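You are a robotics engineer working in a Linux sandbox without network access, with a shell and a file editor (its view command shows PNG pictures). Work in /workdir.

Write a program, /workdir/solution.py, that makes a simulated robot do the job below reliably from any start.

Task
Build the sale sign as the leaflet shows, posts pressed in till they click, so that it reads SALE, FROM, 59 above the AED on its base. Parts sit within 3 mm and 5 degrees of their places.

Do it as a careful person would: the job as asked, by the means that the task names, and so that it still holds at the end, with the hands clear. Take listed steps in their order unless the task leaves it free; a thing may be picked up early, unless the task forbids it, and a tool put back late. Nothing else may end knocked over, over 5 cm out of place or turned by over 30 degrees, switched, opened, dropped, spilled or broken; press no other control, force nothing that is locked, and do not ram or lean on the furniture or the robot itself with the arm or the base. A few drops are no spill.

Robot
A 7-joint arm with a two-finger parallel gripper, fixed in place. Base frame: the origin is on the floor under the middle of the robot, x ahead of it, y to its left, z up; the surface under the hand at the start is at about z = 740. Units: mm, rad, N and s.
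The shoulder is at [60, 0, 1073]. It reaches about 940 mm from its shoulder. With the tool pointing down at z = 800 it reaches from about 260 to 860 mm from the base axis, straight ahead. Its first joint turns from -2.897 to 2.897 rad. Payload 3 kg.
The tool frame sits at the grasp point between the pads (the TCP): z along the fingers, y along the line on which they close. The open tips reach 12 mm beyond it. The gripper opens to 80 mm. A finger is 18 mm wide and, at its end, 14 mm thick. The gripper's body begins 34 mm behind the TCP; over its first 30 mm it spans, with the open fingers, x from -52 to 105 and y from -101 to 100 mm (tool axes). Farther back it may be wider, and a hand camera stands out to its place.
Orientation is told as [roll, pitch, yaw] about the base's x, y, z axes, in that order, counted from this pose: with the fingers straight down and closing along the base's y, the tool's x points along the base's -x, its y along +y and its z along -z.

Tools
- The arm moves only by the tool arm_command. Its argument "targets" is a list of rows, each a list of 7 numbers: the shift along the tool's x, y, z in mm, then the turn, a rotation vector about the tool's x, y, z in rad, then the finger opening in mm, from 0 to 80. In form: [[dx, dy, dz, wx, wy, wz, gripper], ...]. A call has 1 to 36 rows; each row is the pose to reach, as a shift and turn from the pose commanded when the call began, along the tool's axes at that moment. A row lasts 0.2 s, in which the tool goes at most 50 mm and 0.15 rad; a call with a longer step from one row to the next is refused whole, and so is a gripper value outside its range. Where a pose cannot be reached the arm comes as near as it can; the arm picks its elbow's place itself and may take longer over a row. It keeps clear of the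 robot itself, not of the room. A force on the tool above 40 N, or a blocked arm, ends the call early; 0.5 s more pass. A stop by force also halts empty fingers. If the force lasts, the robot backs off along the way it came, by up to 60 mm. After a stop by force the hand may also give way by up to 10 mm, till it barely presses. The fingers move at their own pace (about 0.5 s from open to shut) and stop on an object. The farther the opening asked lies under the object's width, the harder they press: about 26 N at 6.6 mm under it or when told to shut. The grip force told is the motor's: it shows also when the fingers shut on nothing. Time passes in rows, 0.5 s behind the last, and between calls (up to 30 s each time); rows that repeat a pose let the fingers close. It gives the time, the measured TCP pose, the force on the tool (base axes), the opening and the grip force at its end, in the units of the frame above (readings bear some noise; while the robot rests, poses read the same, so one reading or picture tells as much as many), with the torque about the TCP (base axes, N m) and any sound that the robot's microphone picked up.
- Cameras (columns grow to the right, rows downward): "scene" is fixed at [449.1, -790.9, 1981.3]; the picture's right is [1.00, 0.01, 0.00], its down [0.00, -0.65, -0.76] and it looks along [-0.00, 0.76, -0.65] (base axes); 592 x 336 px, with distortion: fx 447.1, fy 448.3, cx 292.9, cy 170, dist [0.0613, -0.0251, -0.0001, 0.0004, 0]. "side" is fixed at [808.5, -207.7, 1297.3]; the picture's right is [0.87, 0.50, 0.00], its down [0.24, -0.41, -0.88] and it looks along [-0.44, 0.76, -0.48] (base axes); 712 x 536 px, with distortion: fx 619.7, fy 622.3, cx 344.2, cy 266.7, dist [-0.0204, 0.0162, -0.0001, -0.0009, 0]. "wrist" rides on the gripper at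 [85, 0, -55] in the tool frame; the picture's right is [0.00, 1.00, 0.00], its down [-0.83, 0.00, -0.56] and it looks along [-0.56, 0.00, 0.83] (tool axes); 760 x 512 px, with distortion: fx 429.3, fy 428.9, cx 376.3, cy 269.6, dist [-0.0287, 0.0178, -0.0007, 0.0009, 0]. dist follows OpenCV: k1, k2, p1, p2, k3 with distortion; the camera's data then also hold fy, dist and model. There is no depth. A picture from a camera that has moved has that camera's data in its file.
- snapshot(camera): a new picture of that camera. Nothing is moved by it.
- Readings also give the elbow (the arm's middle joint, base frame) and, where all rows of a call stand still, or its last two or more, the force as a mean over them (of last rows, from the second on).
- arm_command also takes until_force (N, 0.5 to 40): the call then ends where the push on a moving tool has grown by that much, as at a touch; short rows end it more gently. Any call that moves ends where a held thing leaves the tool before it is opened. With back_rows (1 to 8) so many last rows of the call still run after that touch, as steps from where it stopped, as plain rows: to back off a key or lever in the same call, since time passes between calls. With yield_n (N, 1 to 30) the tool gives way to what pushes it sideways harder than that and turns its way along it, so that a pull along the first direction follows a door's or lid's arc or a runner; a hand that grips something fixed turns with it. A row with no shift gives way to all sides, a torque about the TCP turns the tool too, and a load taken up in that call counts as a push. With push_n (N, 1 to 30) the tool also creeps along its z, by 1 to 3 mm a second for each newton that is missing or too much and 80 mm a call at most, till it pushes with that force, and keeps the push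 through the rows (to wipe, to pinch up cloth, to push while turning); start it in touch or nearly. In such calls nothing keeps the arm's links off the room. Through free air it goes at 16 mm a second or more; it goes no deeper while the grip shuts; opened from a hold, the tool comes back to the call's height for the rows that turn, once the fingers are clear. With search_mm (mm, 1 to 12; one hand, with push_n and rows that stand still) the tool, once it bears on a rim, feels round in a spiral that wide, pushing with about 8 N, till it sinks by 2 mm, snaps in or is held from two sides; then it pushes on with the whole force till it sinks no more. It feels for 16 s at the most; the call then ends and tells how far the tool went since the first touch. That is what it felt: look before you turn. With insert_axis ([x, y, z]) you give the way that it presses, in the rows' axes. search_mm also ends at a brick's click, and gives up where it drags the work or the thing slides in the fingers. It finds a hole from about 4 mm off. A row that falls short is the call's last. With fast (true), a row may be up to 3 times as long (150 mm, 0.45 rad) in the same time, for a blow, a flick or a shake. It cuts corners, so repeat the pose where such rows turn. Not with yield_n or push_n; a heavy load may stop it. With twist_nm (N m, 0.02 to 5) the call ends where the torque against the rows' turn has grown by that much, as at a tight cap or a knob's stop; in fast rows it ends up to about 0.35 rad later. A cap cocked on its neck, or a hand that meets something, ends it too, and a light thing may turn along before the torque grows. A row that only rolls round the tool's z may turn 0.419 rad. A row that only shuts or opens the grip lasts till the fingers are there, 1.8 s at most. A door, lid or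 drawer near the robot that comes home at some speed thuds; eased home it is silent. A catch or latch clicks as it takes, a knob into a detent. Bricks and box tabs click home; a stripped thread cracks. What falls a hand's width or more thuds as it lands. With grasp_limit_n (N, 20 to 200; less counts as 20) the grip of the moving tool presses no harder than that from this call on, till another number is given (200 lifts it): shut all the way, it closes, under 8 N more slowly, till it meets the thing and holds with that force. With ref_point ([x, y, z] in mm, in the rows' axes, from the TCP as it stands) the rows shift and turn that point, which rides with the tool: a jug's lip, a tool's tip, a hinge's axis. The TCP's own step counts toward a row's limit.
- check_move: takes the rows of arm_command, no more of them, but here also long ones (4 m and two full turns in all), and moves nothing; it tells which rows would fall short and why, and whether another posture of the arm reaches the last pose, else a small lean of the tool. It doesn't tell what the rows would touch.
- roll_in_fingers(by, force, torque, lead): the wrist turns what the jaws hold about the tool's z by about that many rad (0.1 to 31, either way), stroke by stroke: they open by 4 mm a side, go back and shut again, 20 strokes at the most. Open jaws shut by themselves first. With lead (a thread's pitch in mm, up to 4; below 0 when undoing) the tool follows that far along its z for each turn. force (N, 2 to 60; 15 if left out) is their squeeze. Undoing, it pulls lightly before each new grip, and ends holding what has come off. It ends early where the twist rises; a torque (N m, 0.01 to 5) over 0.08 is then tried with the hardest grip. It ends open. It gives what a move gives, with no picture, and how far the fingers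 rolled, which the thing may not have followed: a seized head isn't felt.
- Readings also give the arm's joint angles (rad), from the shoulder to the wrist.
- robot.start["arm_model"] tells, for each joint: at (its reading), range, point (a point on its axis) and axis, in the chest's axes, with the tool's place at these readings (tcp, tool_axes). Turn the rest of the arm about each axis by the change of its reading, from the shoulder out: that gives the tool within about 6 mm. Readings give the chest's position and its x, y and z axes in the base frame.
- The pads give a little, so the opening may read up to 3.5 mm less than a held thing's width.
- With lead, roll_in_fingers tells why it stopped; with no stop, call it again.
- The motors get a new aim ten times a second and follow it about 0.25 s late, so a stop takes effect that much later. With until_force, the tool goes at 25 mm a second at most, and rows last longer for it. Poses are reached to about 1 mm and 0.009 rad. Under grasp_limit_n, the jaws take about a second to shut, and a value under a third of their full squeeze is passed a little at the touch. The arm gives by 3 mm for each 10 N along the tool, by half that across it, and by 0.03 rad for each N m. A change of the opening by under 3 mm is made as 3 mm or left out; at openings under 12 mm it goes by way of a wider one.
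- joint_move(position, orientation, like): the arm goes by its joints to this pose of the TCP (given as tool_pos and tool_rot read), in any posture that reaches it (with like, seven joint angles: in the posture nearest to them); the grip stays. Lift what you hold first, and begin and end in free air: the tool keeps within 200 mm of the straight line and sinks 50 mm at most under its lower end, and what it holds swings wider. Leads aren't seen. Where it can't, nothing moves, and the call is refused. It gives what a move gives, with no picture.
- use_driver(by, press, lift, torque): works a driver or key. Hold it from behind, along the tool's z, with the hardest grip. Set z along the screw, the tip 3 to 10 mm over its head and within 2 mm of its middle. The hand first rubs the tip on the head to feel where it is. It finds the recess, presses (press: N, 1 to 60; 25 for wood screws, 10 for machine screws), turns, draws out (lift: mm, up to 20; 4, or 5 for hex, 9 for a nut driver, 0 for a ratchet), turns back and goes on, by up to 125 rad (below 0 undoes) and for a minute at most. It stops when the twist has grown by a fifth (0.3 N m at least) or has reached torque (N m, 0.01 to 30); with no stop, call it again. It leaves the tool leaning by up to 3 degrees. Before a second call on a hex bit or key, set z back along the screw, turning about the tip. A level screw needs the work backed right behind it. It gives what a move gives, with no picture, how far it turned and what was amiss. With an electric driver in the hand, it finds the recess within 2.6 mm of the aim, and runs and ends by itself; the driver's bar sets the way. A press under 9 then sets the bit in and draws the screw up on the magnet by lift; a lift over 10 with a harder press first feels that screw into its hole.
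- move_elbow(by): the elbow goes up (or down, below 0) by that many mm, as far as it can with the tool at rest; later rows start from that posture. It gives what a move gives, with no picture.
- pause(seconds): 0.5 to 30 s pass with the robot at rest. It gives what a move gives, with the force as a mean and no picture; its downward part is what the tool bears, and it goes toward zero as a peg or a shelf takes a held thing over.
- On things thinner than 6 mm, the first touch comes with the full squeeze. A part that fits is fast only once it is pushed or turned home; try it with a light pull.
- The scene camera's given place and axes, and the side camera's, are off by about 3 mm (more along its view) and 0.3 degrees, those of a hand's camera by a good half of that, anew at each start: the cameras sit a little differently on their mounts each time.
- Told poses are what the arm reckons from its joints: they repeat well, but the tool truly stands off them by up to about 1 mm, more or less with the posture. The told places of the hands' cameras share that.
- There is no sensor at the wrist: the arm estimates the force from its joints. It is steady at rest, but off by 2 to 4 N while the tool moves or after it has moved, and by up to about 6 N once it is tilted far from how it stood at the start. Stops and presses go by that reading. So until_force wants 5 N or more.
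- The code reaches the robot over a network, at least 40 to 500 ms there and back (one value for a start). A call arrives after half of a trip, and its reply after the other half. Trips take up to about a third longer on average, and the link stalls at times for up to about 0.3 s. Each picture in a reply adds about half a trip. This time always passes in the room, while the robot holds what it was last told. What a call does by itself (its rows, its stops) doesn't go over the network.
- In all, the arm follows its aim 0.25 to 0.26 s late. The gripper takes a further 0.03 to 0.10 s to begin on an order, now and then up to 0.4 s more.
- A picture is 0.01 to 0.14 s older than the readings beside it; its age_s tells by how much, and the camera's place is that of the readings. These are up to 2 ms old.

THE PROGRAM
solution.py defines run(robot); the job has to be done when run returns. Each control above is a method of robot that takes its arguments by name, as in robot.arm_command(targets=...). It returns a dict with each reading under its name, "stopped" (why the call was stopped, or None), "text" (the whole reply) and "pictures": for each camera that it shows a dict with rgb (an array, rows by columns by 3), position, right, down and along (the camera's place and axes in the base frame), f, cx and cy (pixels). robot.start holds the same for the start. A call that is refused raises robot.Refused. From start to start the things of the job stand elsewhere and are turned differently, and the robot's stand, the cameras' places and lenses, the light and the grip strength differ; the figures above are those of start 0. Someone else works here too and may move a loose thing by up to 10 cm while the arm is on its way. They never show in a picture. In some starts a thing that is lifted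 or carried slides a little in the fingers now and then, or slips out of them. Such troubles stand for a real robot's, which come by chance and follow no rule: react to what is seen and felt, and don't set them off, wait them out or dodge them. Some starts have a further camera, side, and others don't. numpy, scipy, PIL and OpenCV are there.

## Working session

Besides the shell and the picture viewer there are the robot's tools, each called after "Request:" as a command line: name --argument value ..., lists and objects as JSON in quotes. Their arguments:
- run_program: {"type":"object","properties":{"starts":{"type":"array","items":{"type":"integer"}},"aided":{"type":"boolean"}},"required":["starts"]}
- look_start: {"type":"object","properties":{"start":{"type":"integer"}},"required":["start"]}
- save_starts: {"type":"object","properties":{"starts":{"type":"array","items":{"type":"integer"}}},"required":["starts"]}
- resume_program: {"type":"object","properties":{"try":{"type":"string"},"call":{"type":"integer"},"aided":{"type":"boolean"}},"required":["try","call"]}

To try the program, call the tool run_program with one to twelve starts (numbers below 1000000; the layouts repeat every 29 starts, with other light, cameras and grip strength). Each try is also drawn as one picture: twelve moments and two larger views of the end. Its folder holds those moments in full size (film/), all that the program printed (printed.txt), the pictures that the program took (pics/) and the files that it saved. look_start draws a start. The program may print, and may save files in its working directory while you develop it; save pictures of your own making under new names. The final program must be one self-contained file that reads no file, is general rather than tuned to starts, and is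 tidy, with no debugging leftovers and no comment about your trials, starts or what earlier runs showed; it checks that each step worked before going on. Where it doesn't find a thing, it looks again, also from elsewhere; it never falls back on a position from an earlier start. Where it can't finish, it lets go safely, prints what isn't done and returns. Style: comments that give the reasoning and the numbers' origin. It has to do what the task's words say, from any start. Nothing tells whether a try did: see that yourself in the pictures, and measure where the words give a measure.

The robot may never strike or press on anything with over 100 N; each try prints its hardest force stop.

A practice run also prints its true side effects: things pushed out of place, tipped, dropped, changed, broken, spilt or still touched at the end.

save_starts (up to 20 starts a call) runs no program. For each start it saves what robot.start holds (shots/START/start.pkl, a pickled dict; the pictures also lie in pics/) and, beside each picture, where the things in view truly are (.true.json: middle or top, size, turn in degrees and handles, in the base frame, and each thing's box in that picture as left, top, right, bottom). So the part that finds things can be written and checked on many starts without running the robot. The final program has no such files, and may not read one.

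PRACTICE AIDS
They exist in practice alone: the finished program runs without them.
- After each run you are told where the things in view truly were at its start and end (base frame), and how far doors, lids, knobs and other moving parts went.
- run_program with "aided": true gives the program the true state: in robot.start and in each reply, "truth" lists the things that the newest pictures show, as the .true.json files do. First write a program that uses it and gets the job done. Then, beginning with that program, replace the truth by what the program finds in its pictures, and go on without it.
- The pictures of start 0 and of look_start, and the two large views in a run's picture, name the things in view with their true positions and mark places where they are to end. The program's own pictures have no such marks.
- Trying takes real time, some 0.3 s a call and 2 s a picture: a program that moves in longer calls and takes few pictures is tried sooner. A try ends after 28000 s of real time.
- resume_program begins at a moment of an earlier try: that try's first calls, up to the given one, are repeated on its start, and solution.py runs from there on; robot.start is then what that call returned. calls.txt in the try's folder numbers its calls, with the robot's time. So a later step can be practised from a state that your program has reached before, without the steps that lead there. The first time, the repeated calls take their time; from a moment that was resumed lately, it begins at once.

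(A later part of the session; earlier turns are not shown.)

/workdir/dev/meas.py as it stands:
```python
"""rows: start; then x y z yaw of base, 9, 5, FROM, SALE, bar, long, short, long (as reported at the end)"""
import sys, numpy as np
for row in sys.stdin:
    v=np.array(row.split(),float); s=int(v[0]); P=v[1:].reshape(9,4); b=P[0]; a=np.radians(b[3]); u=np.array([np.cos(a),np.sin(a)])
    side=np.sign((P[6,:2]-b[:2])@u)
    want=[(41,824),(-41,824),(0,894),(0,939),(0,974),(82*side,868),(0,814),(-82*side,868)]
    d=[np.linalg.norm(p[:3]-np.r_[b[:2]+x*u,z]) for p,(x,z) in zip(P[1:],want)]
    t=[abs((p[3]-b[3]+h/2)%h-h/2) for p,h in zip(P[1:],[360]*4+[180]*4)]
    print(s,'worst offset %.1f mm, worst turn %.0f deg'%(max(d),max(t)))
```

Request:
run_program --starts '[208,209,210,211,212,213,214,215,216,217,218,219]'

```text
start 208: the program ran to its end; ended at 485 s after 250 calls; force stops 0; side effects: none; picture: runs/064_start208/film.png
truly, at the start (base frame, mm): sign base middle [389.0, 493.0, 757.0], turned -129.0 degrees; number nine card middle [187.0, 745.0, 798.0], turned -54.0 degrees; number five card middle [286.0, 607.0, 798.0], turned -54.0 degrees; red word strip middle [141.0, 595.0, 768.0], turned -54.0 degrees; white word strip middle [190.0, 630.0, 773.0], turned -54.0 degrees; black top bar middle [576.0, 605.0, 748.0], turned 91.0 degrees; long post middle [529.0, 333.0, 862.0], turned -72.0 degrees; short post middle [510.0, 390.0, 809.0], turned -72.0 degrees; long post middle [548.0, 277.0, 862.0], turned -72.0 degrees; post holder middle [529.0, 333.0, 754.0], turned -72.0 degrees
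truly, at the end (base frame, mm): sign base middle [389.0, 493.0, 757.0], turned -129.0 degrees; number nine card middle [363.0, 462.0, 824.0], turned -129.0 degrees; number five card middle [415.0, 525.0, 824.0], turned -130.0 degrees; red word strip middle [389.0, 493.0, 894.0], turned -129.0 degrees; white word strip middle [389.0, 493.0, 939.0], turned -129.0 degrees; black top bar middle [389.0, 493.0, 974.0], turned 51.0 degrees; long post middle [337.0, 430.0, 868.0], turned -129.0 degrees; short post middle [389.0, 493.0, 814.0], turned -129.0 degrees; long post middle [441.0, 556.0, 868.0], turned 51.0 degrees; number three card middle [237.0, 676.0, 798.0], turned -54.0 degrees; card rack middle [186.0, 640.0, 751.0], turned -54.0 degrees
The sign is built.

start 209: the program ran to its end; ended at 479 s after 265 calls; force stops 0; side effects: none; picture: runs/064_start209/film.png
truly, at the start (base frame, mm): sign base middle [369.0, 413.0, 757.0], turned -108.0 degrees; number nine card middle [111.0, 781.0, 798.0], turned -16.0 degrees; number five card middle [274.0, 735.0, 798.0], turned -16.0 degrees; red word strip middle [168.0, 635.0, 768.0], turned -16.0 degrees; white word strip middle [185.0, 692.0, 773.0], turned -16.0 degrees; black top bar middle [523.0, 216.0, 748.0], turned 64.0 degrees; long post middle [641.0, 492.0, 862.0], turned -32.0 degrees; short post middle [590.0, 524.0, 809.0], turned -32.0 degrees; long post middle [691.0, 461.0, 862.0], turned -32.0 degrees; card rack middle [176.0, 697.0, 751.0], turned -16.0 degrees; number three card middle [193.0, 758.0, 798.0], turned -16.0 degrees
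truly, at the end (base frame, mm): sign base middle [370.0, 413.0, 757.0], turned -108.0 degrees; number nine card middle [357.0, 374.0, 824.0], turned -108.0 degrees; number five card middle [382.0, 452.0, 824.0], turned -108.0 degrees; red word strip middle [369.0, 412.0, 894.0], turned -108.0 degrees; white word strip middle [369.0, 412.0, 939.0], turned -108.0 degrees; black top bar middle [370.0, 412.0, 974.0], turned -108.0 degrees; long post middle [394.0, 491.0, 868.0], turned 72.0 degrees; short post middle [370.0, 413.0, 814.0], turned 72.0 degrees; long post middle [345.0, 335.0, 868.0], turned 73.0 degrees; number three card middle [193.0, 757.0, 798.0], turned -16.0 degrees; card rack middle [176.0, 697.0, 751.0], turned -16.0 degrees
The sign is built.

start 210: the program ran to its end; ended at 453 s after 251 calls; force stops 0; side effects: none; picture: runs/064_start210/film.png
truly, at the start (base frame, mm): sign base middle [436.0, 387.0, 757.0], turned -127.0 degrees; number nine card middle [276.0, 711.0, 798.0], turned -20.0 degrees; number five card middle [436.0, 653.0, 798.0], turned -20.0 degrees; red word strip middle [323.0, 561.0, 768.0], turned -20.0 degrees; white word strip middle [343.0, 618.0, 773.0], turned -20.0 degrees; black top bar middle [676.0, 261.0, 748.0], turned -49.0 degrees; long post middle [749.0, 345.0, 862.0], turned -21.0 degrees; short post middle [693.0, 367.0, 809.0], turned -21.0 degrees; long post middle [805.0, 323.0, 862.0], turned -21.0 degrees; card rack middle [335.0, 623.0, 751.0], turned -20.0 degrees
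truly, at the end (base frame, mm): sign base middle [436.0, 387.0, 757.0], turned -128.0 degrees; number nine card middle [411.0, 354.0, 824.0], turned -128.0 degrees; number five card middle [461.0, 419.0, 824.0], turned -128.0 degrees; red word strip middle [436.0, 387.0, 894.0], turned -128.0 degrees; white word strip middle [435.0, 387.0, 939.0], turned -127.0 degrees; black top bar middle [436.0, 388.0, 974.0], turned -128.0 degrees; long post middle [486.0, 452.0, 868.0], turned -128.0 degrees; short post middle [436.0, 387.0, 814.0], turned 53.0 degrees; long post middle [386.0, 322.0, 868.0], turned -128.0 degrees; number three card middle [356.0, 683.0, 798.0], turned -20.0 degrees; card rack middle [335.0, 624.0, 751.0], turned -20.0 degrees
Trying again: the top bar has shifted in the fingers.
The sign is built.

start 211: the program ran to its end; ended at 556 s after 287 calls; force stops 0; side effects: none; picture: runs/064_start211/film.png
truly, at the start (base frame, mm): sign base middle [435.0, 482.0, 757.0], turned 109.0 degrees; number nine card middle [159.0, 843.0, 798.0], turned -34.0 degrees; number five card middle [301.0, 748.0, 798.0], turned -34.0 degrees; red word strip middle [169.0, 686.0, 768.0], turned -34.0 degrees; white word strip middle [202.0, 736.0, 773.0], turned -34.0 degrees; black top bar middle [569.0, 591.0, 748.0], turned -52.0 degrees; long post middle [663.0, 370.0, 862.0], turned -49.0 degrees; short post middle [624.0, 416.0, 809.0], turned -49.0 degrees; long post middle [702.0, 325.0, 862.0], turned -49.0 degrees; card rack middle [195.0, 744.0, 751.0], turned -34.0 degrees
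truly, at the end (base frame, mm): sign base middle [435.0, 482.0, 757.0], turned 108.0 degrees; number nine card middle [422.0, 522.0, 824.0], turned 108.0 degrees; number five card middle [448.0, 444.0, 824.0], turned 109.0 degrees; red word strip middle [435.0, 482.0, 894.0], turned 109.0 degrees; white word strip middle [435.0, 483.0, 939.0], turned 108.0 degrees; black top bar middle [436.0, 482.0, 974.0], turned -72.0 degrees; long post middle [461.0, 405.0, 868.0], turned 109.0 degrees; short post middle [435.0, 482.0, 814.0], turned -72.0 degrees; long post middle [409.0, 560.0, 868.0], turned 109.0 degrees; sale sign leaflet middle [720.0, 733.0, 873.0], turned -52.0 degrees; post holder middle [663.0, 370.0, 754.0], turned -49.0 degrees
The second long post has shifted in the fingers, so it is set down and taken anew.
The 9 has shifted in the fingers, so it is set down and taken anew.
Trying again: the FROM has shifted in the fingers.
The sign is built.

start 212: the program ran to its end; ended at 515 s after 270 calls; force stops 0; side effects: none; picture: runs/064_start212/film.png
truly, at the start (base frame, mm): sign base middle [416.0, 340.0, 757.0], turned -54.0 degrees; number nine card middle [312.0, 830.0, 798.0], turned -38.0 degrees; number five card middle [447.0, 726.0, 798.0], turned -38.0 degrees; red word strip middle [311.0, 673.0, 768.0], turned -38.0 degrees; white word strip middle [348.0, 720.0, 773.0], turned -38.0 degrees; black top bar middle [530.0, 486.0, 748.0], turned -66.0 degrees; long post middle [662.0, 292.0, 862.0], turned -35.0 degrees; short post middle [614.0, 326.0, 809.0], turned -35.0 degrees; long post middle [711.0, 257.0, 862.0], turned -35.0 degrees; post holder middle [662.0, 292.0, 754.0], turned -35.0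 degrees
truly, at the end (base frame, mm): sign base middle [416.0, 340.0, 757.0], turned -54.0 degrees; number nine card middle [440.0, 307.0, 824.0], turned -54.0 degrees; number five card middle [392.0, 374.0, 824.0], turned -54.0 degrees; red word strip middle [416.0, 340.0, 894.0], turned -54.0 degrees; white word strip middle [417.0, 340.0, 939.0], turned -54.0 degrees; black top bar middle [416.0, 341.0, 974.0], turned -54.0 degrees; long post middle [369.0, 406.0, 868.0], turned 126.0 degrees; short post middle [416.0, 340.0, 814.0], turned 126.0 degrees; long post middle [464.0, 274.0, 868.0], turned -54.0 degrees
The sign is built.

start 213: the program ran to its end; ended at 487 s after 287 calls; force stops 0; side effects: none; picture: runs/064_start213/film.png
truly, at the start (base frame, mm): sign base middle [393.0, 443.0, 757.0], turned -145.0 degrees; number nine card middle [279.0, 773.0, 798.0], turned -61.0 degrees; number five card middle [362.0, 625.0, 798.0], turned -61.0 degrees; red word strip middle [216.0, 629.0, 768.0], turned -61.0 degrees; white word strip middle [269.0, 659.0, 773.0], turned -61.0 degrees; black top bar middle [524.0, 278.0, 748.0], turned 118.0 degrees; long post middle [662.0, 402.0, 862.0], turned -40.0 degrees; short post middle [616.0, 441.0, 809.0], turned -40.0 degrees; long post middle [708.0, 364.0, 862.0], turned -40.0 degrees
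truly, at the end (base frame, mm): sign base middle [393.0, 443.0, 757.0], turned -145.0 degrees; number nine card middle [360.0, 420.0, 824.0], turned -145.0 degrees; number five card middle [426.0, 466.0, 824.0], turned -146.0 degrees; red word strip middle [393.0, 443.0, 894.0], turned -146.0 degrees; white word strip middle [393.0, 442.0, 939.0], turned -145.0 degrees; black top bar middle [393.0, 443.0, 974.0], turned -145.0 degrees; long post middle [460.0, 489.0, 868.0], turned -145.0 degrees; short post middle [393.0, 443.0, 814.0], turned 35.0 degrees; long post middle [326.0, 396.0, 868.0], turned 36.0 degrees; number three card middle [321.0, 699.0, 798.0], turned -61.0 degrees; card rack middle [266.0, 669.0, 751.0], turned -61.0 degrees
Trying again: the second long post slipped out of the fingers.
Trying again: the 5 slipped out of the fingers.
Trying again: the top bar has shifted in the fingers.
The sign is built.

start 214: the program ran to its end; ended at 429 s after 226 calls; force stops 0; side effects: none; picture: runs/064_start214/film.png
truly, at the start (base frame, mm): sign base middle [506.0, 512.0, 757.0], turned 75.0 degrees; number nine card middle [220.0, 736.0, 798.0], turned -46.0 degrees; number five card middle [338.0, 613.0, 798.0], turned -46.0 degrees; red word strip middle [196.0, 581.0, 768.0], turned -46.0 degrees; white word strip middle [239.0, 622.0, 773.0], turned -46.0 degrees; black top bar middle [544.0, 209.0, 748.0], turned 126.0 degrees; long post middle [640.0, 309.0, 862.0], turned -33.0 degrees; short post middle [590.0, 342.0, 809.0], turned -33.0 degrees; long post middle [691.0, 276.0, 862.0], turned -33.0 degrees; number three card middle [279.0, 675.0, 798.0], turned -46.0 degrees; card rack middle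 [234.0, 631.0, 751.0], turned -46.0 degrees; post holder middle [640.0, 309.0, 754.0], turned -33.0 degrees
truly, at the end (base frame, mm): sign base middle [506.0, 512.0, 757.0], turned 75.0 degrees; number nine card middle [516.0, 552.0, 824.0], turned 76.0 degrees; number five card middle [495.0, 472.0, 824.0], turned 75.0 degrees; red word strip middle [505.0, 512.0, 894.0], turned 75.0 degrees; white word strip middle [506.0, 512.0, 939.0], turned 75.0 degrees; black top bar middle [506.0, 512.0, 974.0], turned 75.0 degrees; long post middle [485.0, 433.0, 868.0], turned 75.0 degrees; short post middle [506.0, 512.0, 814.0], turned -104.0 degrees; long post middle [526.0, 591.0, 868.0], turned 76.0 degrees; sale sign leaflet middle [812.0, 606.0, 873.0], turned -46.0 degrees; post holder middle [640.0, 309.0, 754.0], turned -33.0 degrees
The sign is built.

start 215: the program ran to its end; ended at 384 s after 230 calls; force stops 0; side effects: none; picture: runs/064_start215/film.png
truly, at the start (base frame, mm): sign base middle [426.0, 486.0, 757.0], turned 26.0 degrees; number nine card middle [293.0, 792.0, 798.0], turned -63.0 degrees; number five card middle [370.0, 640.0, 798.0], turned -63.0 degrees; red word strip middle [224.0, 650.0, 768.0], turned -63.0 degrees; white word strip middle [278.0, 677.0, 773.0], turned -63.0 degrees; black top bar middle [571.0, 123.0, 748.0], turned -68.0 degrees; long post middle [624.0, 378.0, 862.0], turned -12.0 degrees; short post middle [565.0, 390.0, 809.0], turned -12.0 degrees; long post middle [683.0, 366.0, 862.0], turned -12.0 degrees
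truly, at the end (base frame, mm): sign base middle [426.0, 486.0, 757.0], turned 27.0 degrees; number nine card middle [462.0, 504.0, 824.0], turned 27.0 degrees; number five card middle [389.0, 468.0, 824.0], turned 26.0 degrees; red word strip middle [426.0, 486.0, 894.0], turned 27.0 degrees; white word strip middle [426.0, 486.0, 939.0], turned 27.0 degrees; black top bar middle [426.0, 486.0, 974.0], turned -154.0 degrees; long post middle [353.0, 449.0, 868.0], turned 26.0 degrees; short post middle [426.0, 486.0, 814.0], turned -153.0 degrees; long post middle [499.0, 522.0, 868.0], turned 26.0 degrees; post holder middle [624.0, 378.0, 754.0], turned -12.0 degrees; sale sign leaflet middle [736.0, 572.0, 873.0], turned -50.0 degrees
The sign is built.

start 216: the program ran to its end; ended at 608 s after 294 calls; force stops 0; side effects: none; picture: runs/064_start216/film.png
truly, at the start (base frame, mm): sign base middle [449.0, 393.0, 757.0], turned -55.0 degrees; number nine card middle [386.0, 804.0, 798.0], turned -68.0 degrees; number five card middle [449.0, 646.0, 798.0], turned -68.0 degrees; red word strip middle [305.0, 670.0, 768.0], turned -68.0 degrees; white word strip middle [361.0, 692.0, 773.0], turned -68.0 degrees; black top bar middle [732.0, 519.0, 748.0], turned 119.0 degrees; long post middle [646.0, 428.0, 862.0], turned -63.0 degrees; short post middle [619.0, 481.0, 809.0], turned -63.0 degrees; long post middle [673.0, 374.0, 862.0], turned -63.0 degrees; card rack middle [359.0, 702.0, 751.0], turned -68.0 degrees; number three card middle [417.0, 725.0, 798.0], turned -68.0 degrees
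truly, at the end (base frame, mm): sign base middle [449.0, 393.0, 757.0], turned -55.0 degrees; number nine card middle [473.0, 359.0, 824.0], turned -55.0 degrees; number five card middle [425.0, 426.0, 824.0], turned -55.0 degrees; red word strip middle [449.0, 393.0, 894.0], turned -55.0 degrees; white word strip middle [449.0, 393.0, 939.0], turned -55.0 degrees; black top bar middle [449.0, 393.0, 974.0], turned 125.0 degrees; long post middle [496.0, 326.0, 868.0], turned -55.0 degrees; short post middle [449.0, 393.0, 814.0], turned -55.0 degrees; long post middle [402.0, 459.0, 868.0], turned 125.0 degrees
The sign is built.

start 217: the program ran to its end; ended at 446 s after 241 calls; force stops 0; side effects: none; picture: runs/064_start217/film.png
truly, at the start (base frame, mm): sign base middle [400.0, 472.0, 757.0], turned -127.0 degrees; number nine card middle [285.0, 775.0, 798.0], turned -58.0 degrees; number five card middle [375.0, 630.0, 798.0], turned -58.0 degrees; red word strip middle [229.0, 628.0, 768.0], turned -58.0 degrees; white word strip middle [280.0, 660.0, 773.0], turned -58.0 degrees; black top bar middle [590.0, 597.0, 748.0], turned 119.0 degrees; long post middle [689.0, 302.0, 862.0], turned -24.0 degrees; short post middle [634.0, 326.0, 809.0], turned -24.0 degrees; long post middle [744.0, 277.0, 862.0], turned -24.0 degrees; post holder middle [689.0, 302.0, 754.0], turned -24.0 degrees
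truly, at the end (base frame, mm): sign base middle [400.0, 472.0, 757.0], turned -127.0 degrees; number nine card middle [375.0, 439.0, 824.0], turned -127.0 degrees; number five card middle [424.0, 505.0, 824.0], turned -127.0 degrees; red word strip middle [400.0, 472.0, 894.0], turned -127.0 degrees; white word strip middle [400.0, 471.0, 939.0], turned -127.0 degrees; black top bar middle [399.0, 472.0, 974.0], turned 53.0 degrees; long post middle [351.0, 406.0, 868.0], turned -127.0 degrees; short post middle [400.0, 472.0, 814.0], turned -126.0 degrees; long post middle [448.0, 537.0, 868.0], turned -126.0 degrees; number three card middle [330.0, 703.0, 798.0], turned -58.0 degrees; card rack middle [277.0, 670.0, 751.0], turned -58.0 degrees
The sign is built.

start 218: the program ran to its end; ended at 524 s after 283 calls; force stops 0; side effects: none; picture: runs/064_start218/film.png
truly, at the start (base frame, mm): sign base middle [529.0, 409.0, 757.0], turned -99.0 degrees; number nine card middle [234.0, 632.0, 798.0], turned -28.0 degrees; number five card middle [384.0, 551.0, 798.0], turned -28.0 degrees; red word strip middle [258.0, 477.0, 768.0], turned -28.0 degrees; white word strip middle [287.0, 529.0, 773.0], turned -28.0 degrees; black top bar middle [548.0, 176.0, 748.0], turned 18.0 degrees; long post middle [752.0, 300.0, 862.0], turned -26.0 degrees; short post middle [698.0, 327.0, 809.0], turned -26.0 degrees; long post middle [806.0, 274.0, 862.0], turned -26.0 degrees
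truly, at the end (base frame, mm): sign base middle [529.0, 409.0, 757.0], turned -99.0 degrees; number nine card middle [523.0, 368.0, 824.0], turned -99.0 degrees; number five card middle [535.0, 450.0, 824.0], turned -99.0 degrees; red word strip middle [529.0, 409.0, 894.0], turned -99.0 degrees; white word strip middle [530.0, 409.0, 939.0], turned -99.0 degrees; black top bar middle [530.0, 410.0, 974.0], turned -99.0 degrees; long post middle [516.0, 329.0, 868.0], turned 81.0 degrees; short post middle [529.0, 409.0, 814.0], turned -99.0 degrees; long post middle [542.0, 490.0, 868.0], turned 81.0 degrees; number three card middle [309.0, 591.0, 798.0], turned -28.0 degrees; card rack middle [279.0, 536.0, 751.0], turned -28.0 degrees
Trying again: the top bar slipped out of the fingers.
The sign is built.

start 219: the program ran to its end; ended at 552 s after 266 calls; force stops 0; side effects: none; picture: runs/064_start219/film.png
truly, at the start (base frame, mm): sign base middle [422.0, 580.0, 757.0], turned 45.0 degrees; number nine card middle [121.0, 864.0, 798.0], turned -60.0 degrees; number five card middle [205.0, 716.0, 798.0], turned -60.0 degrees; red word strip middle [59.0, 719.0, 768.0], turned -60.0 degrees; white word strip middle [111.0, 749.0, 773.0], turned -60.0 degrees; black top bar middle [489.0, 383.0, 748.0], turned 20.0 degrees; long post middle [633.0, 518.0, 862.0], turned -25.0 degrees; short post middle [579.0, 544.0, 809.0], turned -25.0 degrees; long post middle [687.0, 493.0, 862.0], turned -25.0 degrees
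truly, at the end (base frame, mm): sign base middle [422.0, 580.0, 757.0], turned 45.0 degrees; number nine card middle [452.0, 609.0, 824.0], turned 45.0 degrees; number five card middle [394.0, 552.0, 824.0], turned 45.0 degrees; red word strip middle [423.0, 580.0, 894.0], turned 45.0 degrees; white word strip middle [422.0, 580.0, 939.0], turned 44.0 degrees; black top bar middle [422.0, 580.0, 974.0], turned -136.0 degrees; long post middle [364.0, 523.0, 868.0], turned -135.0 degrees; short post middle [422.0, 580.0, 814.0], turned -136.0 degrees; long post middle [481.0, 637.0, 868.0], turned 45.0 degrees; post holder middle [633.0, 518.0, 754.0], turned -25.0 degrees; sale sign leaflet middle [717.0, 733.0, 873.0], turned -36.0 degrees
The second long post has shifted in the fingers, so it is set down and taken anew.
The sign is built.
```

```bash
cd /workdir && python dev/meas.py <<'E'
208 389 493 757 -129 363 462 824 -129 415 525 824 -130 389 493 894 -129 389 493 939 -129 389 493 974 51 337 430 868 -129 389 493 814 -129 441 556 868 51
209 370 413 757 -108 357 374 824 -108 382 452 824 -108 369 412 894 -108 369 412 939 -108 370 412 974 -108 394 491 868 72 370 413 814 72 345 335 868 73
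210 436 387 757 -128 411 354 824 -128 461 419 824 -128 436 387 894 -128 435 387 939 -127 436 388 974 -128 486 452 868 -128 436 387 814 53 386 322 868 -128
211 435 482 757 108 422 522 824 108 448 444 824 109 435 482 894 109 435 483 939 108 436 482 974 -72 461 405 868 109 435 482 814 -72 409 560 868 109
212 416 340 757 -54 440 307 824 -54 392 374 824 -54 416 340 894 -54 417 340 939 -54 416 341 974 -54 369 406 868 126 416 340 814 126 464 274 868 -54
213 393 443 757 -145 360 420 824 -145 426 466 824 -146 393 443 894 -146 393 442 939 -145 393 443 974 -145 460 489 868 -145 393 443 814 35 326 396 868 36
214 506 512 757 75 516 552 824 76 495 472 824 75 505 512 894 75 506 512 939 75 506 512 974 75 485 433 868 75 506 512 814 -104 526 591 868 76
215 426 486 757 27 462 504 824 27 389 468 824 26 426 486 894 27 426 486 939 27 426 486 974 -154 353 449 868 26 426 486 814 -153 499 522 868 26
216 449 393 757 -55 473 359 824 -55 425 426 824 -55 449 393 894 -55 449 393 939 -55 449 393 974 125 496 326 868 -55 449 393 814 -55 402 459 868 125
217 400 472 757 -127 375 439 824 -127 424 505 824 -127 400 472 894 -127 400 471 939 -127 399 472 974 53 351 406 868 -127 400 472 814 -126 448 537 868 -126
218 529 409 757 -99 523 368 824 -99 535 450 824 -99 529 409 894 -99 530 409 939 -99 530 410 974 -99 516 329 868 81 529 409 814 -99 542 490 868 81
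219 422 580 757 45 452 609 824 45 394 552 824 45 423 580 894 45 422 580 939 44 422 580 974 -136 364 523 868 -135 422 580 814 -136 481 637 868 45
E
python - <<'E'
from PIL import Image, ImageDraw
import glob,os
ims=[]
for s in range(208,220):
    p=sorted(glob.glob(f'/workdir/runs/064_start{s}/pics/*wrist*.png'))[-1]
    im=Image.open(p).convert('RGB').rotate(180).resize((380,256)); ImageDraw.Draw(im).text((5,5),str(s),fill=(0,0,255)); ims.append(im)
S=Image.new('RGB',(380*4,256*3))
for i,im in enumerate(ims): S.paste(im,(380*(i%4),256*(i//4)))
S.save('/workdir/v/ends_208.png')
E
```

```text
208 worst offset 0.9 mm, worst turn 1 deg
209 worst offset 1.4 mm, worst turn 1 deg
210 worst offset 1.0 mm, worst turn 1 deg
211 worst offset 1.2 mm, worst turn 1 deg
212 worst offset 1.2 mm, worst turn 0 deg
213 worst offset 1.0 mm, worst turn 1 deg
214 worst offset 1.2 mm, worst turn 1 deg
215 worst offset 1.2 mm, worst turn 1 deg
216 worst offset 1.2 mm, worst turn 0 deg
217 worst offset 1.4 mm, worst turn 1 deg
218 worst offset 1.4 mm, worst turn 0 deg
219 worst offset 1.4 mm, worst turn 1 deg
```

View /workdir/v/ends_208.png

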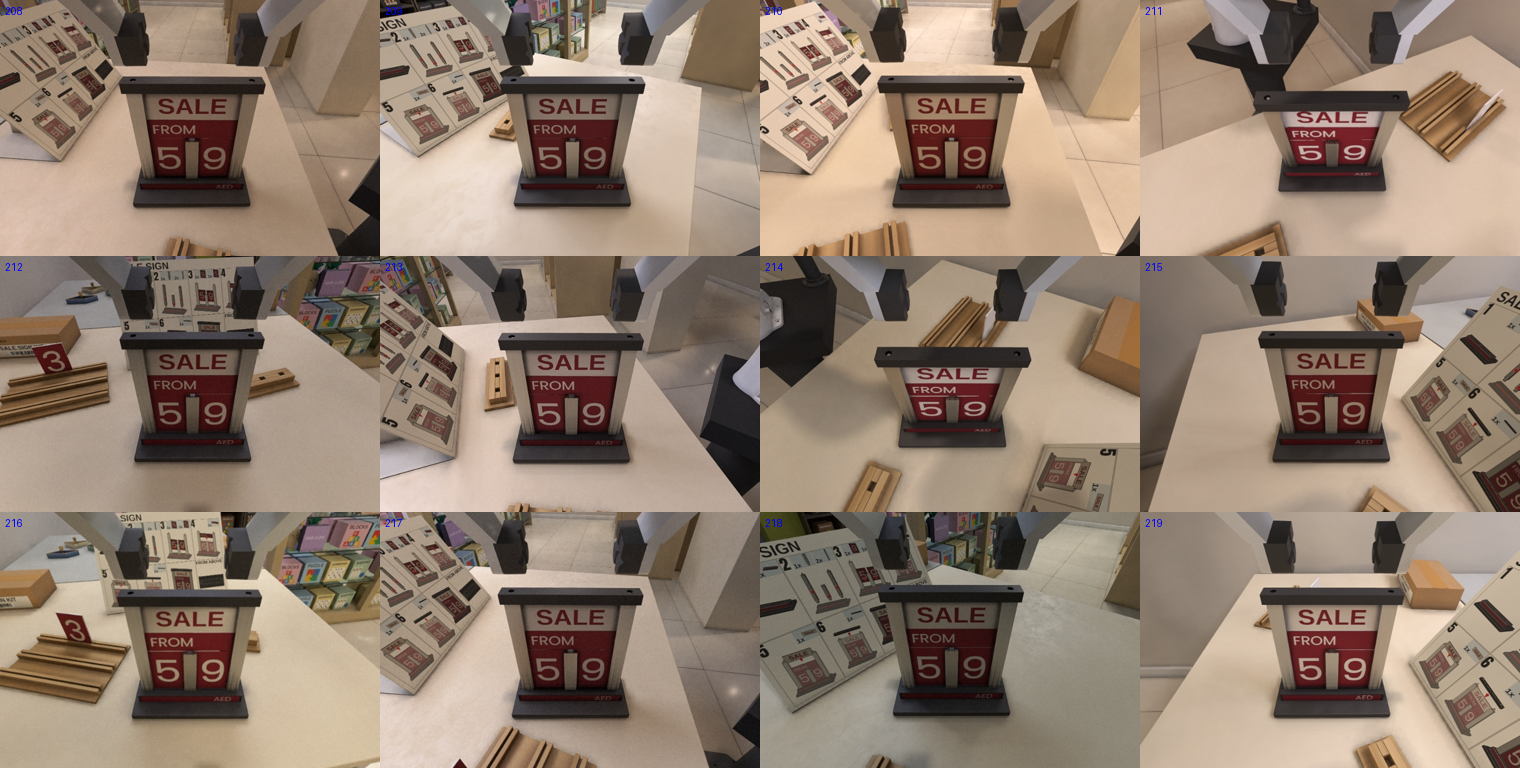

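Request:
run_program --starts '[220,221,222,223,224,225,226,227,228,229,230,231]'

```text
start 220: the program ran to its end; ended at 478 s after 250 calls; force stops 0; side effects: none; picture: runs/065_start220/film.png
truly, at the start (base frame, mm): sign base middle [453.0, 475.0, 757.0], turned 85.0 degrees; number nine card middle [271.0, 791.0, 798.0], turned -37.0 degrees; number five card middle [406.0, 687.0, 798.0], turned -37.0 degrees; red word strip middle [271.0, 634.0, 768.0], turned -37.0 degrees; white word strip middle [307.0, 681.0, 773.0], turned -37.0 degrees; black top bar middle [409.0, 208.0, 748.0], turned 83.0 degrees; long post middle [731.0, 409.0, 862.0], turned -23.0 degrees; short post middle [676.0, 433.0, 809.0], turned -23.0 degrees; long post middle [786.0, 385.0, 862.0], turned -23.0 degrees; card rack middle [301.0, 689.0, 751.0], turned -37.0 degrees; number three card middle [339.0, 739.0, 798.0], turned -37.0 degrees
truly, at the end (base frame, mm): sign base middle [452.0, 475.0, 757.0], turned 85.0 degrees; number nine card middle [456.0, 515.0, 824.0], turned 84.0 degrees; number five card middle [449.0, 434.0, 824.0], turned 85.0 degrees; red word strip middle [453.0, 474.0, 894.0], turned 84.0 degrees; white word strip middle [452.0, 475.0, 939.0], turned 84.0 degrees; black top bar middle [453.0, 474.0, 974.0], turned -96.0 degrees; long post middle [445.0, 393.0, 868.0], turned -96.0 degrees; short post middle [452.0, 475.0, 814.0], turned -95.0 degrees; long post middle [460.0, 556.0, 868.0], turned -95.0 degrees; sale sign leaflet middle [734.0, 684.0, 873.0], turned -47.0 degrees; post holder middle [731.0, 409.0, 754.0], turned -23.0 degrees
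The sign is built.

start 221: the program ran to its end; ended at 460 s after 232 calls; force stops 0; side effects: none; picture: runs/065_start221/film.png
truly, at the start (base frame, mm): sign base middle [714.0, -7.0, 757.0], turned -55.0 degrees; number nine card middle [711.0, 403.0, 798.0], turned -87.0 degrees; number five card middle [719.0, 233.0, 798.0], turned -87.0 degrees; red word strip middle [590.0, 302.0, 768.0], turned -87.0 degrees; white word strip middle [650.0, 305.0, 773.0], turned -87.0 degrees; black top bar middle [520.0, -224.0, 748.0], turned -134.0 degrees; long post middle [804.0, -268.0, 862.0], turned -86.0 degrees; short post middle [799.0, -208.0, 809.0], turned -86.0 degrees; long post middle [808.0, -328.0, 862.0], turned -86.0 degrees; number three card middle [715.0, 318.0, 798.0], turned -87.0 degrees; card rack middle [652.0, 315.0, 751.0], turned -87.0 degrees
truly, at the end (base frame, mm): sign base middle [714.0, -7.0, 757.0], turned -55.0 degrees; number nine card middle [737.0, -41.0, 824.0], turned -55.0 degrees; number five card middle [691.0, 27.0, 824.0], turned -55.0 degrees; red word strip middle [714.0, -7.0, 894.0], turned -55.0 degrees; white word strip middle [714.0, -7.0, 939.0], turned -55.0 degrees; black top bar middle [714.0, -7.0, 974.0], turned -55.0 degrees; long post middle [667.0, 60.0, 868.0], turned 125.0 degrees; short post middle [714.0, -7.0, 814.0], turned 125.0 degrees; long post middle [760.0, -74.0, 868.0], turned 125.0 degrees; post holder middle [804.0, -268.0, 754.0], turned -86.0 degrees
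The sign is built.

start 222: the program ran to its end; ended at 450 s after 276 calls; force stops 0; side effects: none; picture: runs/065_start222/film.png
truly, at the start (base frame, mm): sign base middle [518.0, 633.0, 757.0], turned -45.0 degrees; number nine card middle [181.0, 837.0, 798.0], turned -43.0 degrees; number five card middle [306.0, 722.0, 798.0], turned -43.0 degrees; red word strip middle [166.0, 681.0, 768.0], turned -43.0 degrees; white word strip middle [207.0, 725.0, 773.0], turned -43.0 degrees; black top bar middle [380.0, 482.0, 748.0], turned 157.0 degrees; long post middle [690.0, 391.0, 862.0], turned -73.0 degrees; short post middle [672.0, 449.0, 809.0], turned -73.0 degrees; long post middle [707.0, 334.0, 862.0], turned -73.0 degrees; post holder middle [690.0, 391.0, 754.0], turned -73.0 degrees
truly, at the end (base frame, mm): sign base middle [514.0, 609.0, 757.0], turned -45.0 degrees; number nine card middle [542.0, 581.0, 824.0], turned -44.0 degrees; number five card middle [485.0, 639.0, 824.0], turned -45.0 degrees; red word strip middle [514.0, 609.0, 894.0], turned -45.0 degrees; white word strip middle [514.0, 610.0, 939.0], turned -45.0 degrees; black top bar middle [514.0, 609.0, 974.0], turned -45.0 degrees; long post middle [572.0, 552.0, 868.0], turned -44.0 degrees; short post middle [514.0, 609.0, 814.0], turned -45.0 degrees; long post middle [456.0, 667.0, 868.0], turned 135.0 degrees; number three card middle [243.0, 760.0, 798.0], turned -43.0 degrees
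The sign is built.

start 223: the program ran to its end; ended at 426 s after 227 calls; force stops 0; side effects: none; picture: runs/065_start223/film.png
truly, at the start (base frame, mm): sign base middle [359.0, 343.0, 757.0], turned 22.0 degrees; number nine card middle [301.0, 756.0, 798.0], turned -49.0 degrees; number five card middle [413.0, 628.0, 798.0], turned -49.0 degrees; red word strip middle [269.0, 602.0, 768.0], turned -49.0 degrees; white word strip middle [314.0, 642.0, 773.0], turned -49.0 degrees; black top bar middle [542.0, 527.0, 748.0], turned -28.0 degrees; long post middle [598.0, 207.0, 862.0], turned -76.0 degrees; short post middle [583.0, 266.0, 809.0], turned -76.0 degrees; long post middle [612.0, 149.0, 862.0], turned -76.0 degrees; post holder middle [598.0, 207.0, 754.0], turned -76.0 degrees
truly, at the end (base frame, mm): sign base middle [359.0, 343.0, 757.0], turned 23.0 degrees; number nine card middle [396.0, 358.0, 824.0], turned 23.0 degrees; number five card middle [322.0, 328.0, 824.0], turned 23.0 degrees; red word strip middle [359.0, 343.0, 894.0], turned 23.0 degrees; white word strip middle [360.0, 344.0, 939.0], turned 23.0 degrees; black top bar middle [360.0, 343.0, 974.0], turned -157.0 degrees; long post middle [435.0, 375.0, 868.0], turned -158.0 degrees; short post middle [359.0, 343.0, 814.0], turned 22.0 degrees; long post middle [284.0, 312.0, 868.0], turned 22.0 degrees; post holder middle [597.0, 207.0, 754.0], turned -76.0 degrees
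The sign is built.

start 224: the program ran to its end; ended at 459 s after 256 calls; force stops 0; side effects: none; picture: runs/065_start224/film.png
truly, at the start (base frame, mm): sign base middle [523.0, 538.0, 757.0], turned -117.0 degrees; number nine card middle [356.0, 841.0, 798.0], turned -60.0 degrees; number five card middle [442.0, 695.0, 798.0], turned -60.0 degrees; red word strip middle [297.0, 696.0, 768.0], turned -60.0 degrees; white word strip middle [348.0, 727.0, 773.0], turned -60.0 degrees; black top bar middle [517.0, 233.0, 748.0], turned 176.0 degrees; long post middle [683.0, 333.0, 862.0], turned -54.0 degrees; short post middle [648.0, 382.0, 809.0], turned -54.0 degrees; long post middle [719.0, 285.0, 862.0], turned -54.0 degrees; card rack middle [345.0, 736.0, 751.0], turned -60.0 degrees
truly, at the end (base frame, mm): sign base middle [523.0, 538.0, 757.0], turned -117.0 degrees; number nine card middle [504.0, 502.0, 824.0], turned -118.0 degrees; number five card middle [541.0, 575.0, 824.0], turned -117.0 degrees; red word strip middle [523.0, 538.0, 894.0], turned -117.0 degrees; white word strip middle [522.0, 537.0, 939.0], turned -117.0 degrees; black top bar middle [523.0, 538.0, 974.0], turned 62.0 degrees; long post middle [485.0, 465.0, 868.0], turned 63.0 degrees; short post middle [523.0, 538.0, 814.0], turned -117.0 degrees; long post middle [560.0, 610.0, 868.0], turned 63.0 degrees; number three card middle [390.0, 756.0, 798.0], turned -58.0 degrees; card rack middle [337.0, 723.0, 751.0], turned -58.0 degrees
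The sign is built.

start 225: the program ran to its end; ended at 522 s after 236 calls; force stops 0; side effects: none; picture: runs/065_start225/film.png
truly, at the start (base frame, mm): sign base middle [482.0, 580.0, 757.0], turned -164.0 degrees; number nine card middle [59.0, 791.0, 798.0], turned -17.0 degrees; number five card middle [221.0, 740.0, 798.0], turned -17.0 degrees; red word strip middle [112.0, 643.0, 768.0], turned -17.0 degrees; white word strip middle [130.0, 701.0, 773.0], turned -17.0 degrees; black top bar middle [463.0, 212.0, 748.0], turned -87.0 degrees; long post middle [648.0, 420.0, 862.0], turned -58.0 degrees; short post middle [616.0, 471.0, 809.0], turned -58.0 degrees; long post middle [680.0, 369.0, 862.0], turned -58.0 degrees
truly, at the end (base frame, mm): sign base middle [482.0, 580.0, 757.0], turned -164.0 degrees; number nine card middle [442.0, 569.0, 824.0], turned -164.0 degrees; number five card middle [521.0, 592.0, 824.0], turned -164.0 degrees; red word strip middle [483.0, 581.0, 894.0], turned -164.0 degrees; white word strip middle [482.0, 580.0, 939.0], turned -164.0 degrees; black top bar middle [483.0, 580.0, 974.0], turned -164.0 degrees; long post middle [404.0, 558.0, 868.0], turned -164.0 degrees; short post middle [482.0, 580.0, 814.0], turned -164.0 degrees; long post middle [561.0, 603.0, 868.0], turned -164.0 degrees; number three card middle [140.0, 766.0, 798.0], turned -17.0 degrees; card rack middle [121.0, 706.0, 751.0], turned -17.0 degrees; sale sign leaflet middle [652.0, 762.0, 873.0], turned -42.0 degrees
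The sign is built.

start 226: the program ran to its end; ended at 422 s after 235 calls; force stops 0; side effects: none; picture: runs/065_start226/film.png
truly, at the start (base frame, mm): sign base middle [362.0, 433.0, 757.0], turned -34.0 degrees; number nine card middle [226.0, 759.0, 798.0], turned -79.0 degrees; number five card middle [259.0, 592.0, 798.0], turned -79.0 degrees; red word strip middle [122.0, 641.0, 768.0], turned -79.0 degrees; white word strip middle [181.0, 653.0, 773.0], turned -79.0 degrees; black top bar middle [477.0, 65.0, 748.0], turned 100.0 degrees; long post middle [658.0, 316.0, 862.0], turned -49.0 degrees; short post middle [618.0, 361.0, 809.0], turned -49.0 degrees; long post middle [698.0, 271.0, 862.0], turned -49.0 degrees; post holder middle [658.0, 316.0, 754.0], turned -49.0 degrees
truly, at the end (base frame, mm): sign base middle [362.0, 433.0, 757.0], turned -34.0 degrees; number nine card middle [396.0, 410.0, 824.0], turned -35.0 degrees; number five card middle [329.0, 455.0, 824.0], turned -34.0 degrees; red word strip middle [363.0, 433.0, 894.0], turned -34.0 degrees; white word strip middle [363.0, 433.0, 939.0], turned -34.0 degrees; black top bar middle [363.0, 433.0, 974.0], turned -35.0 degrees; long post middle [430.0, 386.0, 868.0], turned 146.0 degrees; short post middle [362.0, 433.0, 814.0], turned -34.0 degrees; long post middle [295.0, 479.0, 868.0], turned 146.0 degrees
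The sign is built.

start 227: the program ran to its end; ended at 519 s after 296 calls; force stops 0; side effects: none; picture: runs/065_start227/film.png
truly, at the start (base frame, mm): sign base middle [476.0, 515.0, 757.0], turned 121.0 degrees; number nine card middle [288.0, 817.0, 798.0], turned -63.0 degrees; number five card middle [367.0, 666.0, 798.0], turned -63.0 degrees; red word strip middle [221.0, 675.0, 768.0], turned -63.0 degrees; white word strip middle [275.0, 703.0, 773.0], turned -63.0 degrees; black top bar middle [612.0, 568.0, 748.0], turned 136.0 degrees; long post middle [634.0, 327.0, 862.0], turned -9.0 degrees; short post middle [575.0, 336.0, 809.0], turned -9.0 degrees; long post middle [694.0, 318.0, 862.0], turned -9.0 degrees; post holder middle [634.0, 327.0, 754.0], turned -9.0 degrees
truly, at the end (base frame, mm): sign base middle [476.0, 515.0, 757.0], turned 121.0 degrees; number nine card middle [456.0, 550.0, 824.0], turned 121.0 degrees; number five card middle [497.0, 480.0, 824.0], turned 121.0 degrees; red word strip middle [476.0, 515.0, 894.0], turned 121.0 degrees; white word strip middle [476.0, 516.0, 939.0], turned 121.0 degrees; black top bar middle [477.0, 515.0, 974.0], turned 121.0 degrees; long post middle [518.0, 445.0, 868.0], turned 122.0 degrees; short post middle [476.0, 515.0, 814.0], turned -60.0 degrees; long post middle [435.0, 585.0, 868.0], turned 121.0 degrees; sale sign leaflet middle [745.0, 634.0, 873.0], turned -43.0 degrees; number three card middle [320.0, 729.0, 798.0], turned -62.0 degrees
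The first long post has shifted in the fingers, so it is set down and taken anew.
Trying again: the top bar has shifted in the fingers.
The sign is built.

start 228: the program ran to its end; ended at 392 s after 242 calls; force stops 0; side effects: none; picture: runs/065_start228/film.png
truly, at the start (base frame, mm): sign base middle [466.0, 259.0, 757.0], turned -11.0 degrees; number nine card middle [541.0, 594.0, 798.0], turned -74.0 degrees; number five card middle [588.0, 431.0, 798.0], turned -74.0 degrees; red word strip middle [447.0, 468.0, 768.0], turned -74.0 degrees; white word strip middle [505.0, 485.0, 773.0], turned -74.0 degrees; black top bar middle [507.0, 62.0, 748.0], turned -83.0 degrees; long post middle [697.0, 87.0, 862.0], turned -93.0 degrees; short post middle [701.0, 147.0, 809.0], turned -93.0 degrees; long post middle [694.0, 27.0, 862.0], turned -93.0 degrees; card rack middle [505.0, 495.0, 751.0], turned -74.0 degrees; number three card middle [565.0, 512.0, 798.0], turned -74.0 degrees
truly, at the end (base frame, mm): sign base middle [466.0, 259.0, 757.0], turned -11.0 degrees; number nine card middle [507.0, 251.0, 824.0], turned -11.0 degrees; number five card middle [426.0, 267.0, 824.0], turned -11.0 degrees; red word strip middle [466.0, 259.0, 894.0], turned -11.0 degrees; white word strip middle [467.0, 259.0, 939.0], turned -11.0 degrees; black top bar middle [467.0, 260.0, 974.0], turned -11.0 degrees; long post middle [547.0, 243.0, 868.0], turned 169.0 degrees; short post middle [466.0, 259.0, 814.0], turned -11.0 degrees; long post middle [386.0, 275.0, 868.0], turned -11.0 degrees; post holder middle [696.0, 87.0, 754.0], turned -93.0 degrees
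The sign is built.

start 229: the program ran to its end; ended at 607 s after 329 calls; force stops 0; side effects: none; picture: runs/065_start229/film.png
truly, at the start (base frame, mm): sign base middle [404.0, 596.0, 757.0], turned -135.0 degrees; number nine card middle [165.0, 764.0, 798.0], turned -72.0 degrees; number five card middle [218.0, 602.0, 798.0], turned -72.0 degrees; red word strip middle [76.0, 634.0, 768.0], turned -72.0 degrees; white word strip middle [133.0, 653.0, 773.0], turned -72.0 degrees; black top bar middle [397.0, 247.0, 748.0], turned -73.0 degrees; long post middle [636.0, 348.0, 862.0], turned -59.0 degrees; short post middle [605.0, 399.0, 809.0], turned -59.0 degrees; long post middle [667.0, 297.0, 862.0], turned -59.0 degrees
truly, at the end (base frame, mm): sign base middle [404.0, 596.0, 757.0], turned -135.0 degrees; number nine card middle [375.0, 567.0, 824.0], turned -135.0 degrees; number five card middle [433.0, 625.0, 824.0], turned -135.0 degrees; red word strip middle [404.0, 596.0, 894.0], turned -136.0 degrees; white word strip middle [404.0, 596.0, 939.0], turned -135.0 degrees; black top bar middle [404.0, 596.0, 974.0], turned 45.0 degrees; long post middle [346.0, 538.0, 868.0], turned 45.0 degrees; short post middle [404.0, 596.0, 814.0], turned -135.0 degrees; long post middle [462.0, 653.0, 868.0], turned -135.0 degrees; number three card middle [192.0, 683.0, 798.0], turned -72.0 degrees; card rack middle [133.0, 664.0, 751.0], turned -72.0 degrees; sale sign leaflet middle [648.0, 719.0, 873.0], turned -50.0 degrees
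Trying again: the first long post slipped out of the fingers.
The second long post has shifted in the fingers, so it is set down and taken anew.
The sign is built.

start 230: the program ran to its end; ended at 517 s after 275 calls; force stops 0; side effects: none; picture: runs/065_start230/film.png
truly, at the start (base frame, mm): sign base middle [360.0, 483.0, 757.0], turned -153.0 degrees; number nine card middle [223.0, 852.0, 798.0], turned -65.0 degrees; number five card middle [295.0, 699.0, 798.0], turned -65.0 degrees; red word strip middle [150.0, 713.0, 768.0], turned -65.0 degrees; white word strip middle [204.0, 739.0, 773.0], turned -65.0 degrees; black top bar middle [472.0, 340.0, 748.0], turned -146.0 degrees; long post middle [670.0, 416.0, 862.0], turned -55.0 degrees; short post middle [636.0, 466.0, 809.0], turned -55.0 degrees; long post middle [704.0, 367.0, 862.0], turned -55.0 degrees; number three card middle [259.0, 775.0, 798.0], turned -65.0 degrees
truly, at the end (base frame, mm): sign base middle [360.0, 483.0, 757.0], turned -153.0 degrees; number nine card middle [324.0, 464.0, 824.0], turned -153.0 degrees; number five card middle [397.0, 502.0, 824.0], turned -153.0 degrees; red word strip middle [360.0, 484.0, 894.0], turned -153.0 degrees; white word strip middle [359.0, 483.0, 939.0], turned -153.0 degrees; black top bar middle [360.0, 484.0, 974.0], turned 27.0 degrees; long post middle [287.0, 446.0, 868.0], turned -152.0 degrees; short post middle [360.0, 483.0, 814.0], turned -153.0 degrees; long post middle [432.0, 521.0, 868.0], turned 27.0 degrees; number three card middle [249.0, 755.0, 798.0], turned -65.0 degrees; card rack middle [195.0, 730.0, 751.0], turned -65.0 degrees
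The sign is built.

start 231: the program ran to its end; ended at 388 s after 244 calls; force stops 0; side effects: none; picture: runs/065_start231/film.png
truly, at the start (base frame, mm): sign base middle [450.0, 408.0, 757.0], turned 36.0 degrees; number nine card middle [318.0, 711.0, 798.0], turned -41.0 degrees; number five card middle [448.0, 601.0, 798.0], turned -41.0 degrees; red word strip middle [309.0, 554.0, 768.0], turned -41.0 degrees; white word strip middle [348.0, 600.0, 773.0], turned -41.0 degrees; black top bar middle [548.0, 157.0, 748.0], turned -180.0 degrees; long post middle [628.0, 307.0, 862.0], turned -42.0 degrees; short post middle [583.0, 346.0, 809.0], turned -42.0 degrees; long post middle [673.0, 267.0, 862.0], turned -42.0 degrees
truly, at the end (base frame, mm): sign base middle [450.0, 408.0, 757.0], turned 36.0 degrees; number nine card middle [484.0, 432.0, 824.0], turned 35.0 degrees; number five card middle [416.0, 384.0, 824.0], turned 35.0 degrees; red word strip middle [450.0, 408.0, 894.0], turned 36.0 degrees; white word strip middle [450.0, 408.0, 939.0], turned 36.0 degrees; black top bar middle [450.0, 408.0, 974.0], turned 36.0 degrees; long post middle [384.0, 360.0, 868.0], turned 35.0 degrees; short post middle [450.0, 408.0, 814.0], turned -144.0 degrees; long post middle [516.0, 455.0, 868.0], turned 35.0 degrees; post holder middle [628.0, 307.0, 754.0], turned -42.0 degrees
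The sign is built.
```

```bash
cd /workdir && python dev/meas.py <<'E'
220 452 475 757 85 456 515 824 84 449 434 824 85 453 474 894 84 452 475 939 84 453 474 974 -96 445 393 868 -96 452 475 814 -95 460 556 868 -95
221 714 -7 757 -55 737 -41 824 -55 691 27 824 -55 714 -7 894 -55 714 -7 939 -55 714 -7 974 -55 667 60 868 125 714 -7 814 125 760 -74 868 125
222 514 609 757 -45 542 581 824 -44 485 639 824 -45 514 609 894 -45 514 610 939 -45 514 609 974 -45 572 552 868 -44 514 609 814 -45 456 667 868 135
223 359 343 757 23 396 358 824 23 322 328 824 23 359 343 894 23 360 344 939 23 360 343 974 -157 435 375 868 -158 359 343 814 22 284 312 868 22
224 523 538 757 -117 504 502 824 -118 541 575 824 -117 523 538 894 -117 522 537 939 -117 523 538 974 62 485 465 868 63 523 538 814 -117 560 610 868 63
225 482 580 757 -164 442 569 824 -164 521 592 824 -164 483 581 894 -164 482 580 939 -164 483 580 974 -164 404 558 868 -164 482 580 814 -164 561 603 868 -164
226 362 433 757 -34 396 410 824 -35 329 455 824 -34 363 433 894 -34 363 433 939 -34 363 433 974 -35 430 386 868 146 362 433 814 -34 295 479 868 146
227 476 515 757 121 456 550 824 121 497 480 824 121 476 515 894 121 476 516 939 121 477 515 974 121 518 445 868 122 476 515 814 -60 435 585 868 121
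228 466 259 757 -11 507 251 824 -11 426 267 824 -11 466 259 894 -11 467 259 939 -11 467 260 974 -11 547 243 868 169 466 259 814 -11 386 275 868 -11
229 404 596 757 -135 375 567 824 -135 433 625 824 -135 404 596 894 -136 404 596 939 -135 404 596 974 45 346 538 868 45 404 596 814 -135 462 653 868 -135
230 360 483 757 -153 324 464 824 -153 397 502 824 -153 360 484 894 -153 359 483 939 -153 360 484 974 27 287 446 868 -152 360 483 814 -153 432 521 868 27
231 450 408 757 36 484 432 824 35 416 384 824 35 450 408 894 36 450 408 939 36 450 408 974 36 384 360 868 35 450 408 814 -144 516 455 868 35
E
cat > dev/ends.py <<'E'
import sys,glob
from PIL import Image, ImageDraw
ds=sorted(glob.glob(f'/workdir/runs/{sys.argv[1]}_start*'))
S=Image.new('RGB',(380*4,256*((len(ds)+3)//4)))
for i,d in enumerate(ds):
    im=Image.open(sorted(glob.glob(d+'/pics/*wrist*.png'))[-1]).convert('RGB').rotate(180).resize((380,256)); ImageDraw.Draw(im).text((5,5),d.split('start')[-1],fill=(0,0,255))
    S.paste(im,(380*(i%4),256*(i//4)))
S.save(f'/workdir/v/ends_{sys.argv[1]}.png')
E
python dev/ends.py 065
```

```text
220 worst offset 1.4 mm, worst turn 1 deg
221 worst offset 1.0 mm, worst turn 0 deg
222 worst offset 1.4 mm, worst turn 1 deg
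223 worst offset 1.4 mm, worst turn 1 deg
224 worst offset 1.4 mm, worst turn 1 deg
225 worst offset 1.4 mm, worst turn 0 deg
226 worst offset 1.4 mm, worst turn 1 deg
227 worst offset 1.3 mm, worst turn 1 deg
228 worst offset 1.4 mm, worst turn 0 deg
229 worst offset 1.0 mm, worst turn 1 deg
230 worst offset 1.3 mm, worst turn 1 deg
231 worst offset 1.2 mm, worst turn 1 deg
```

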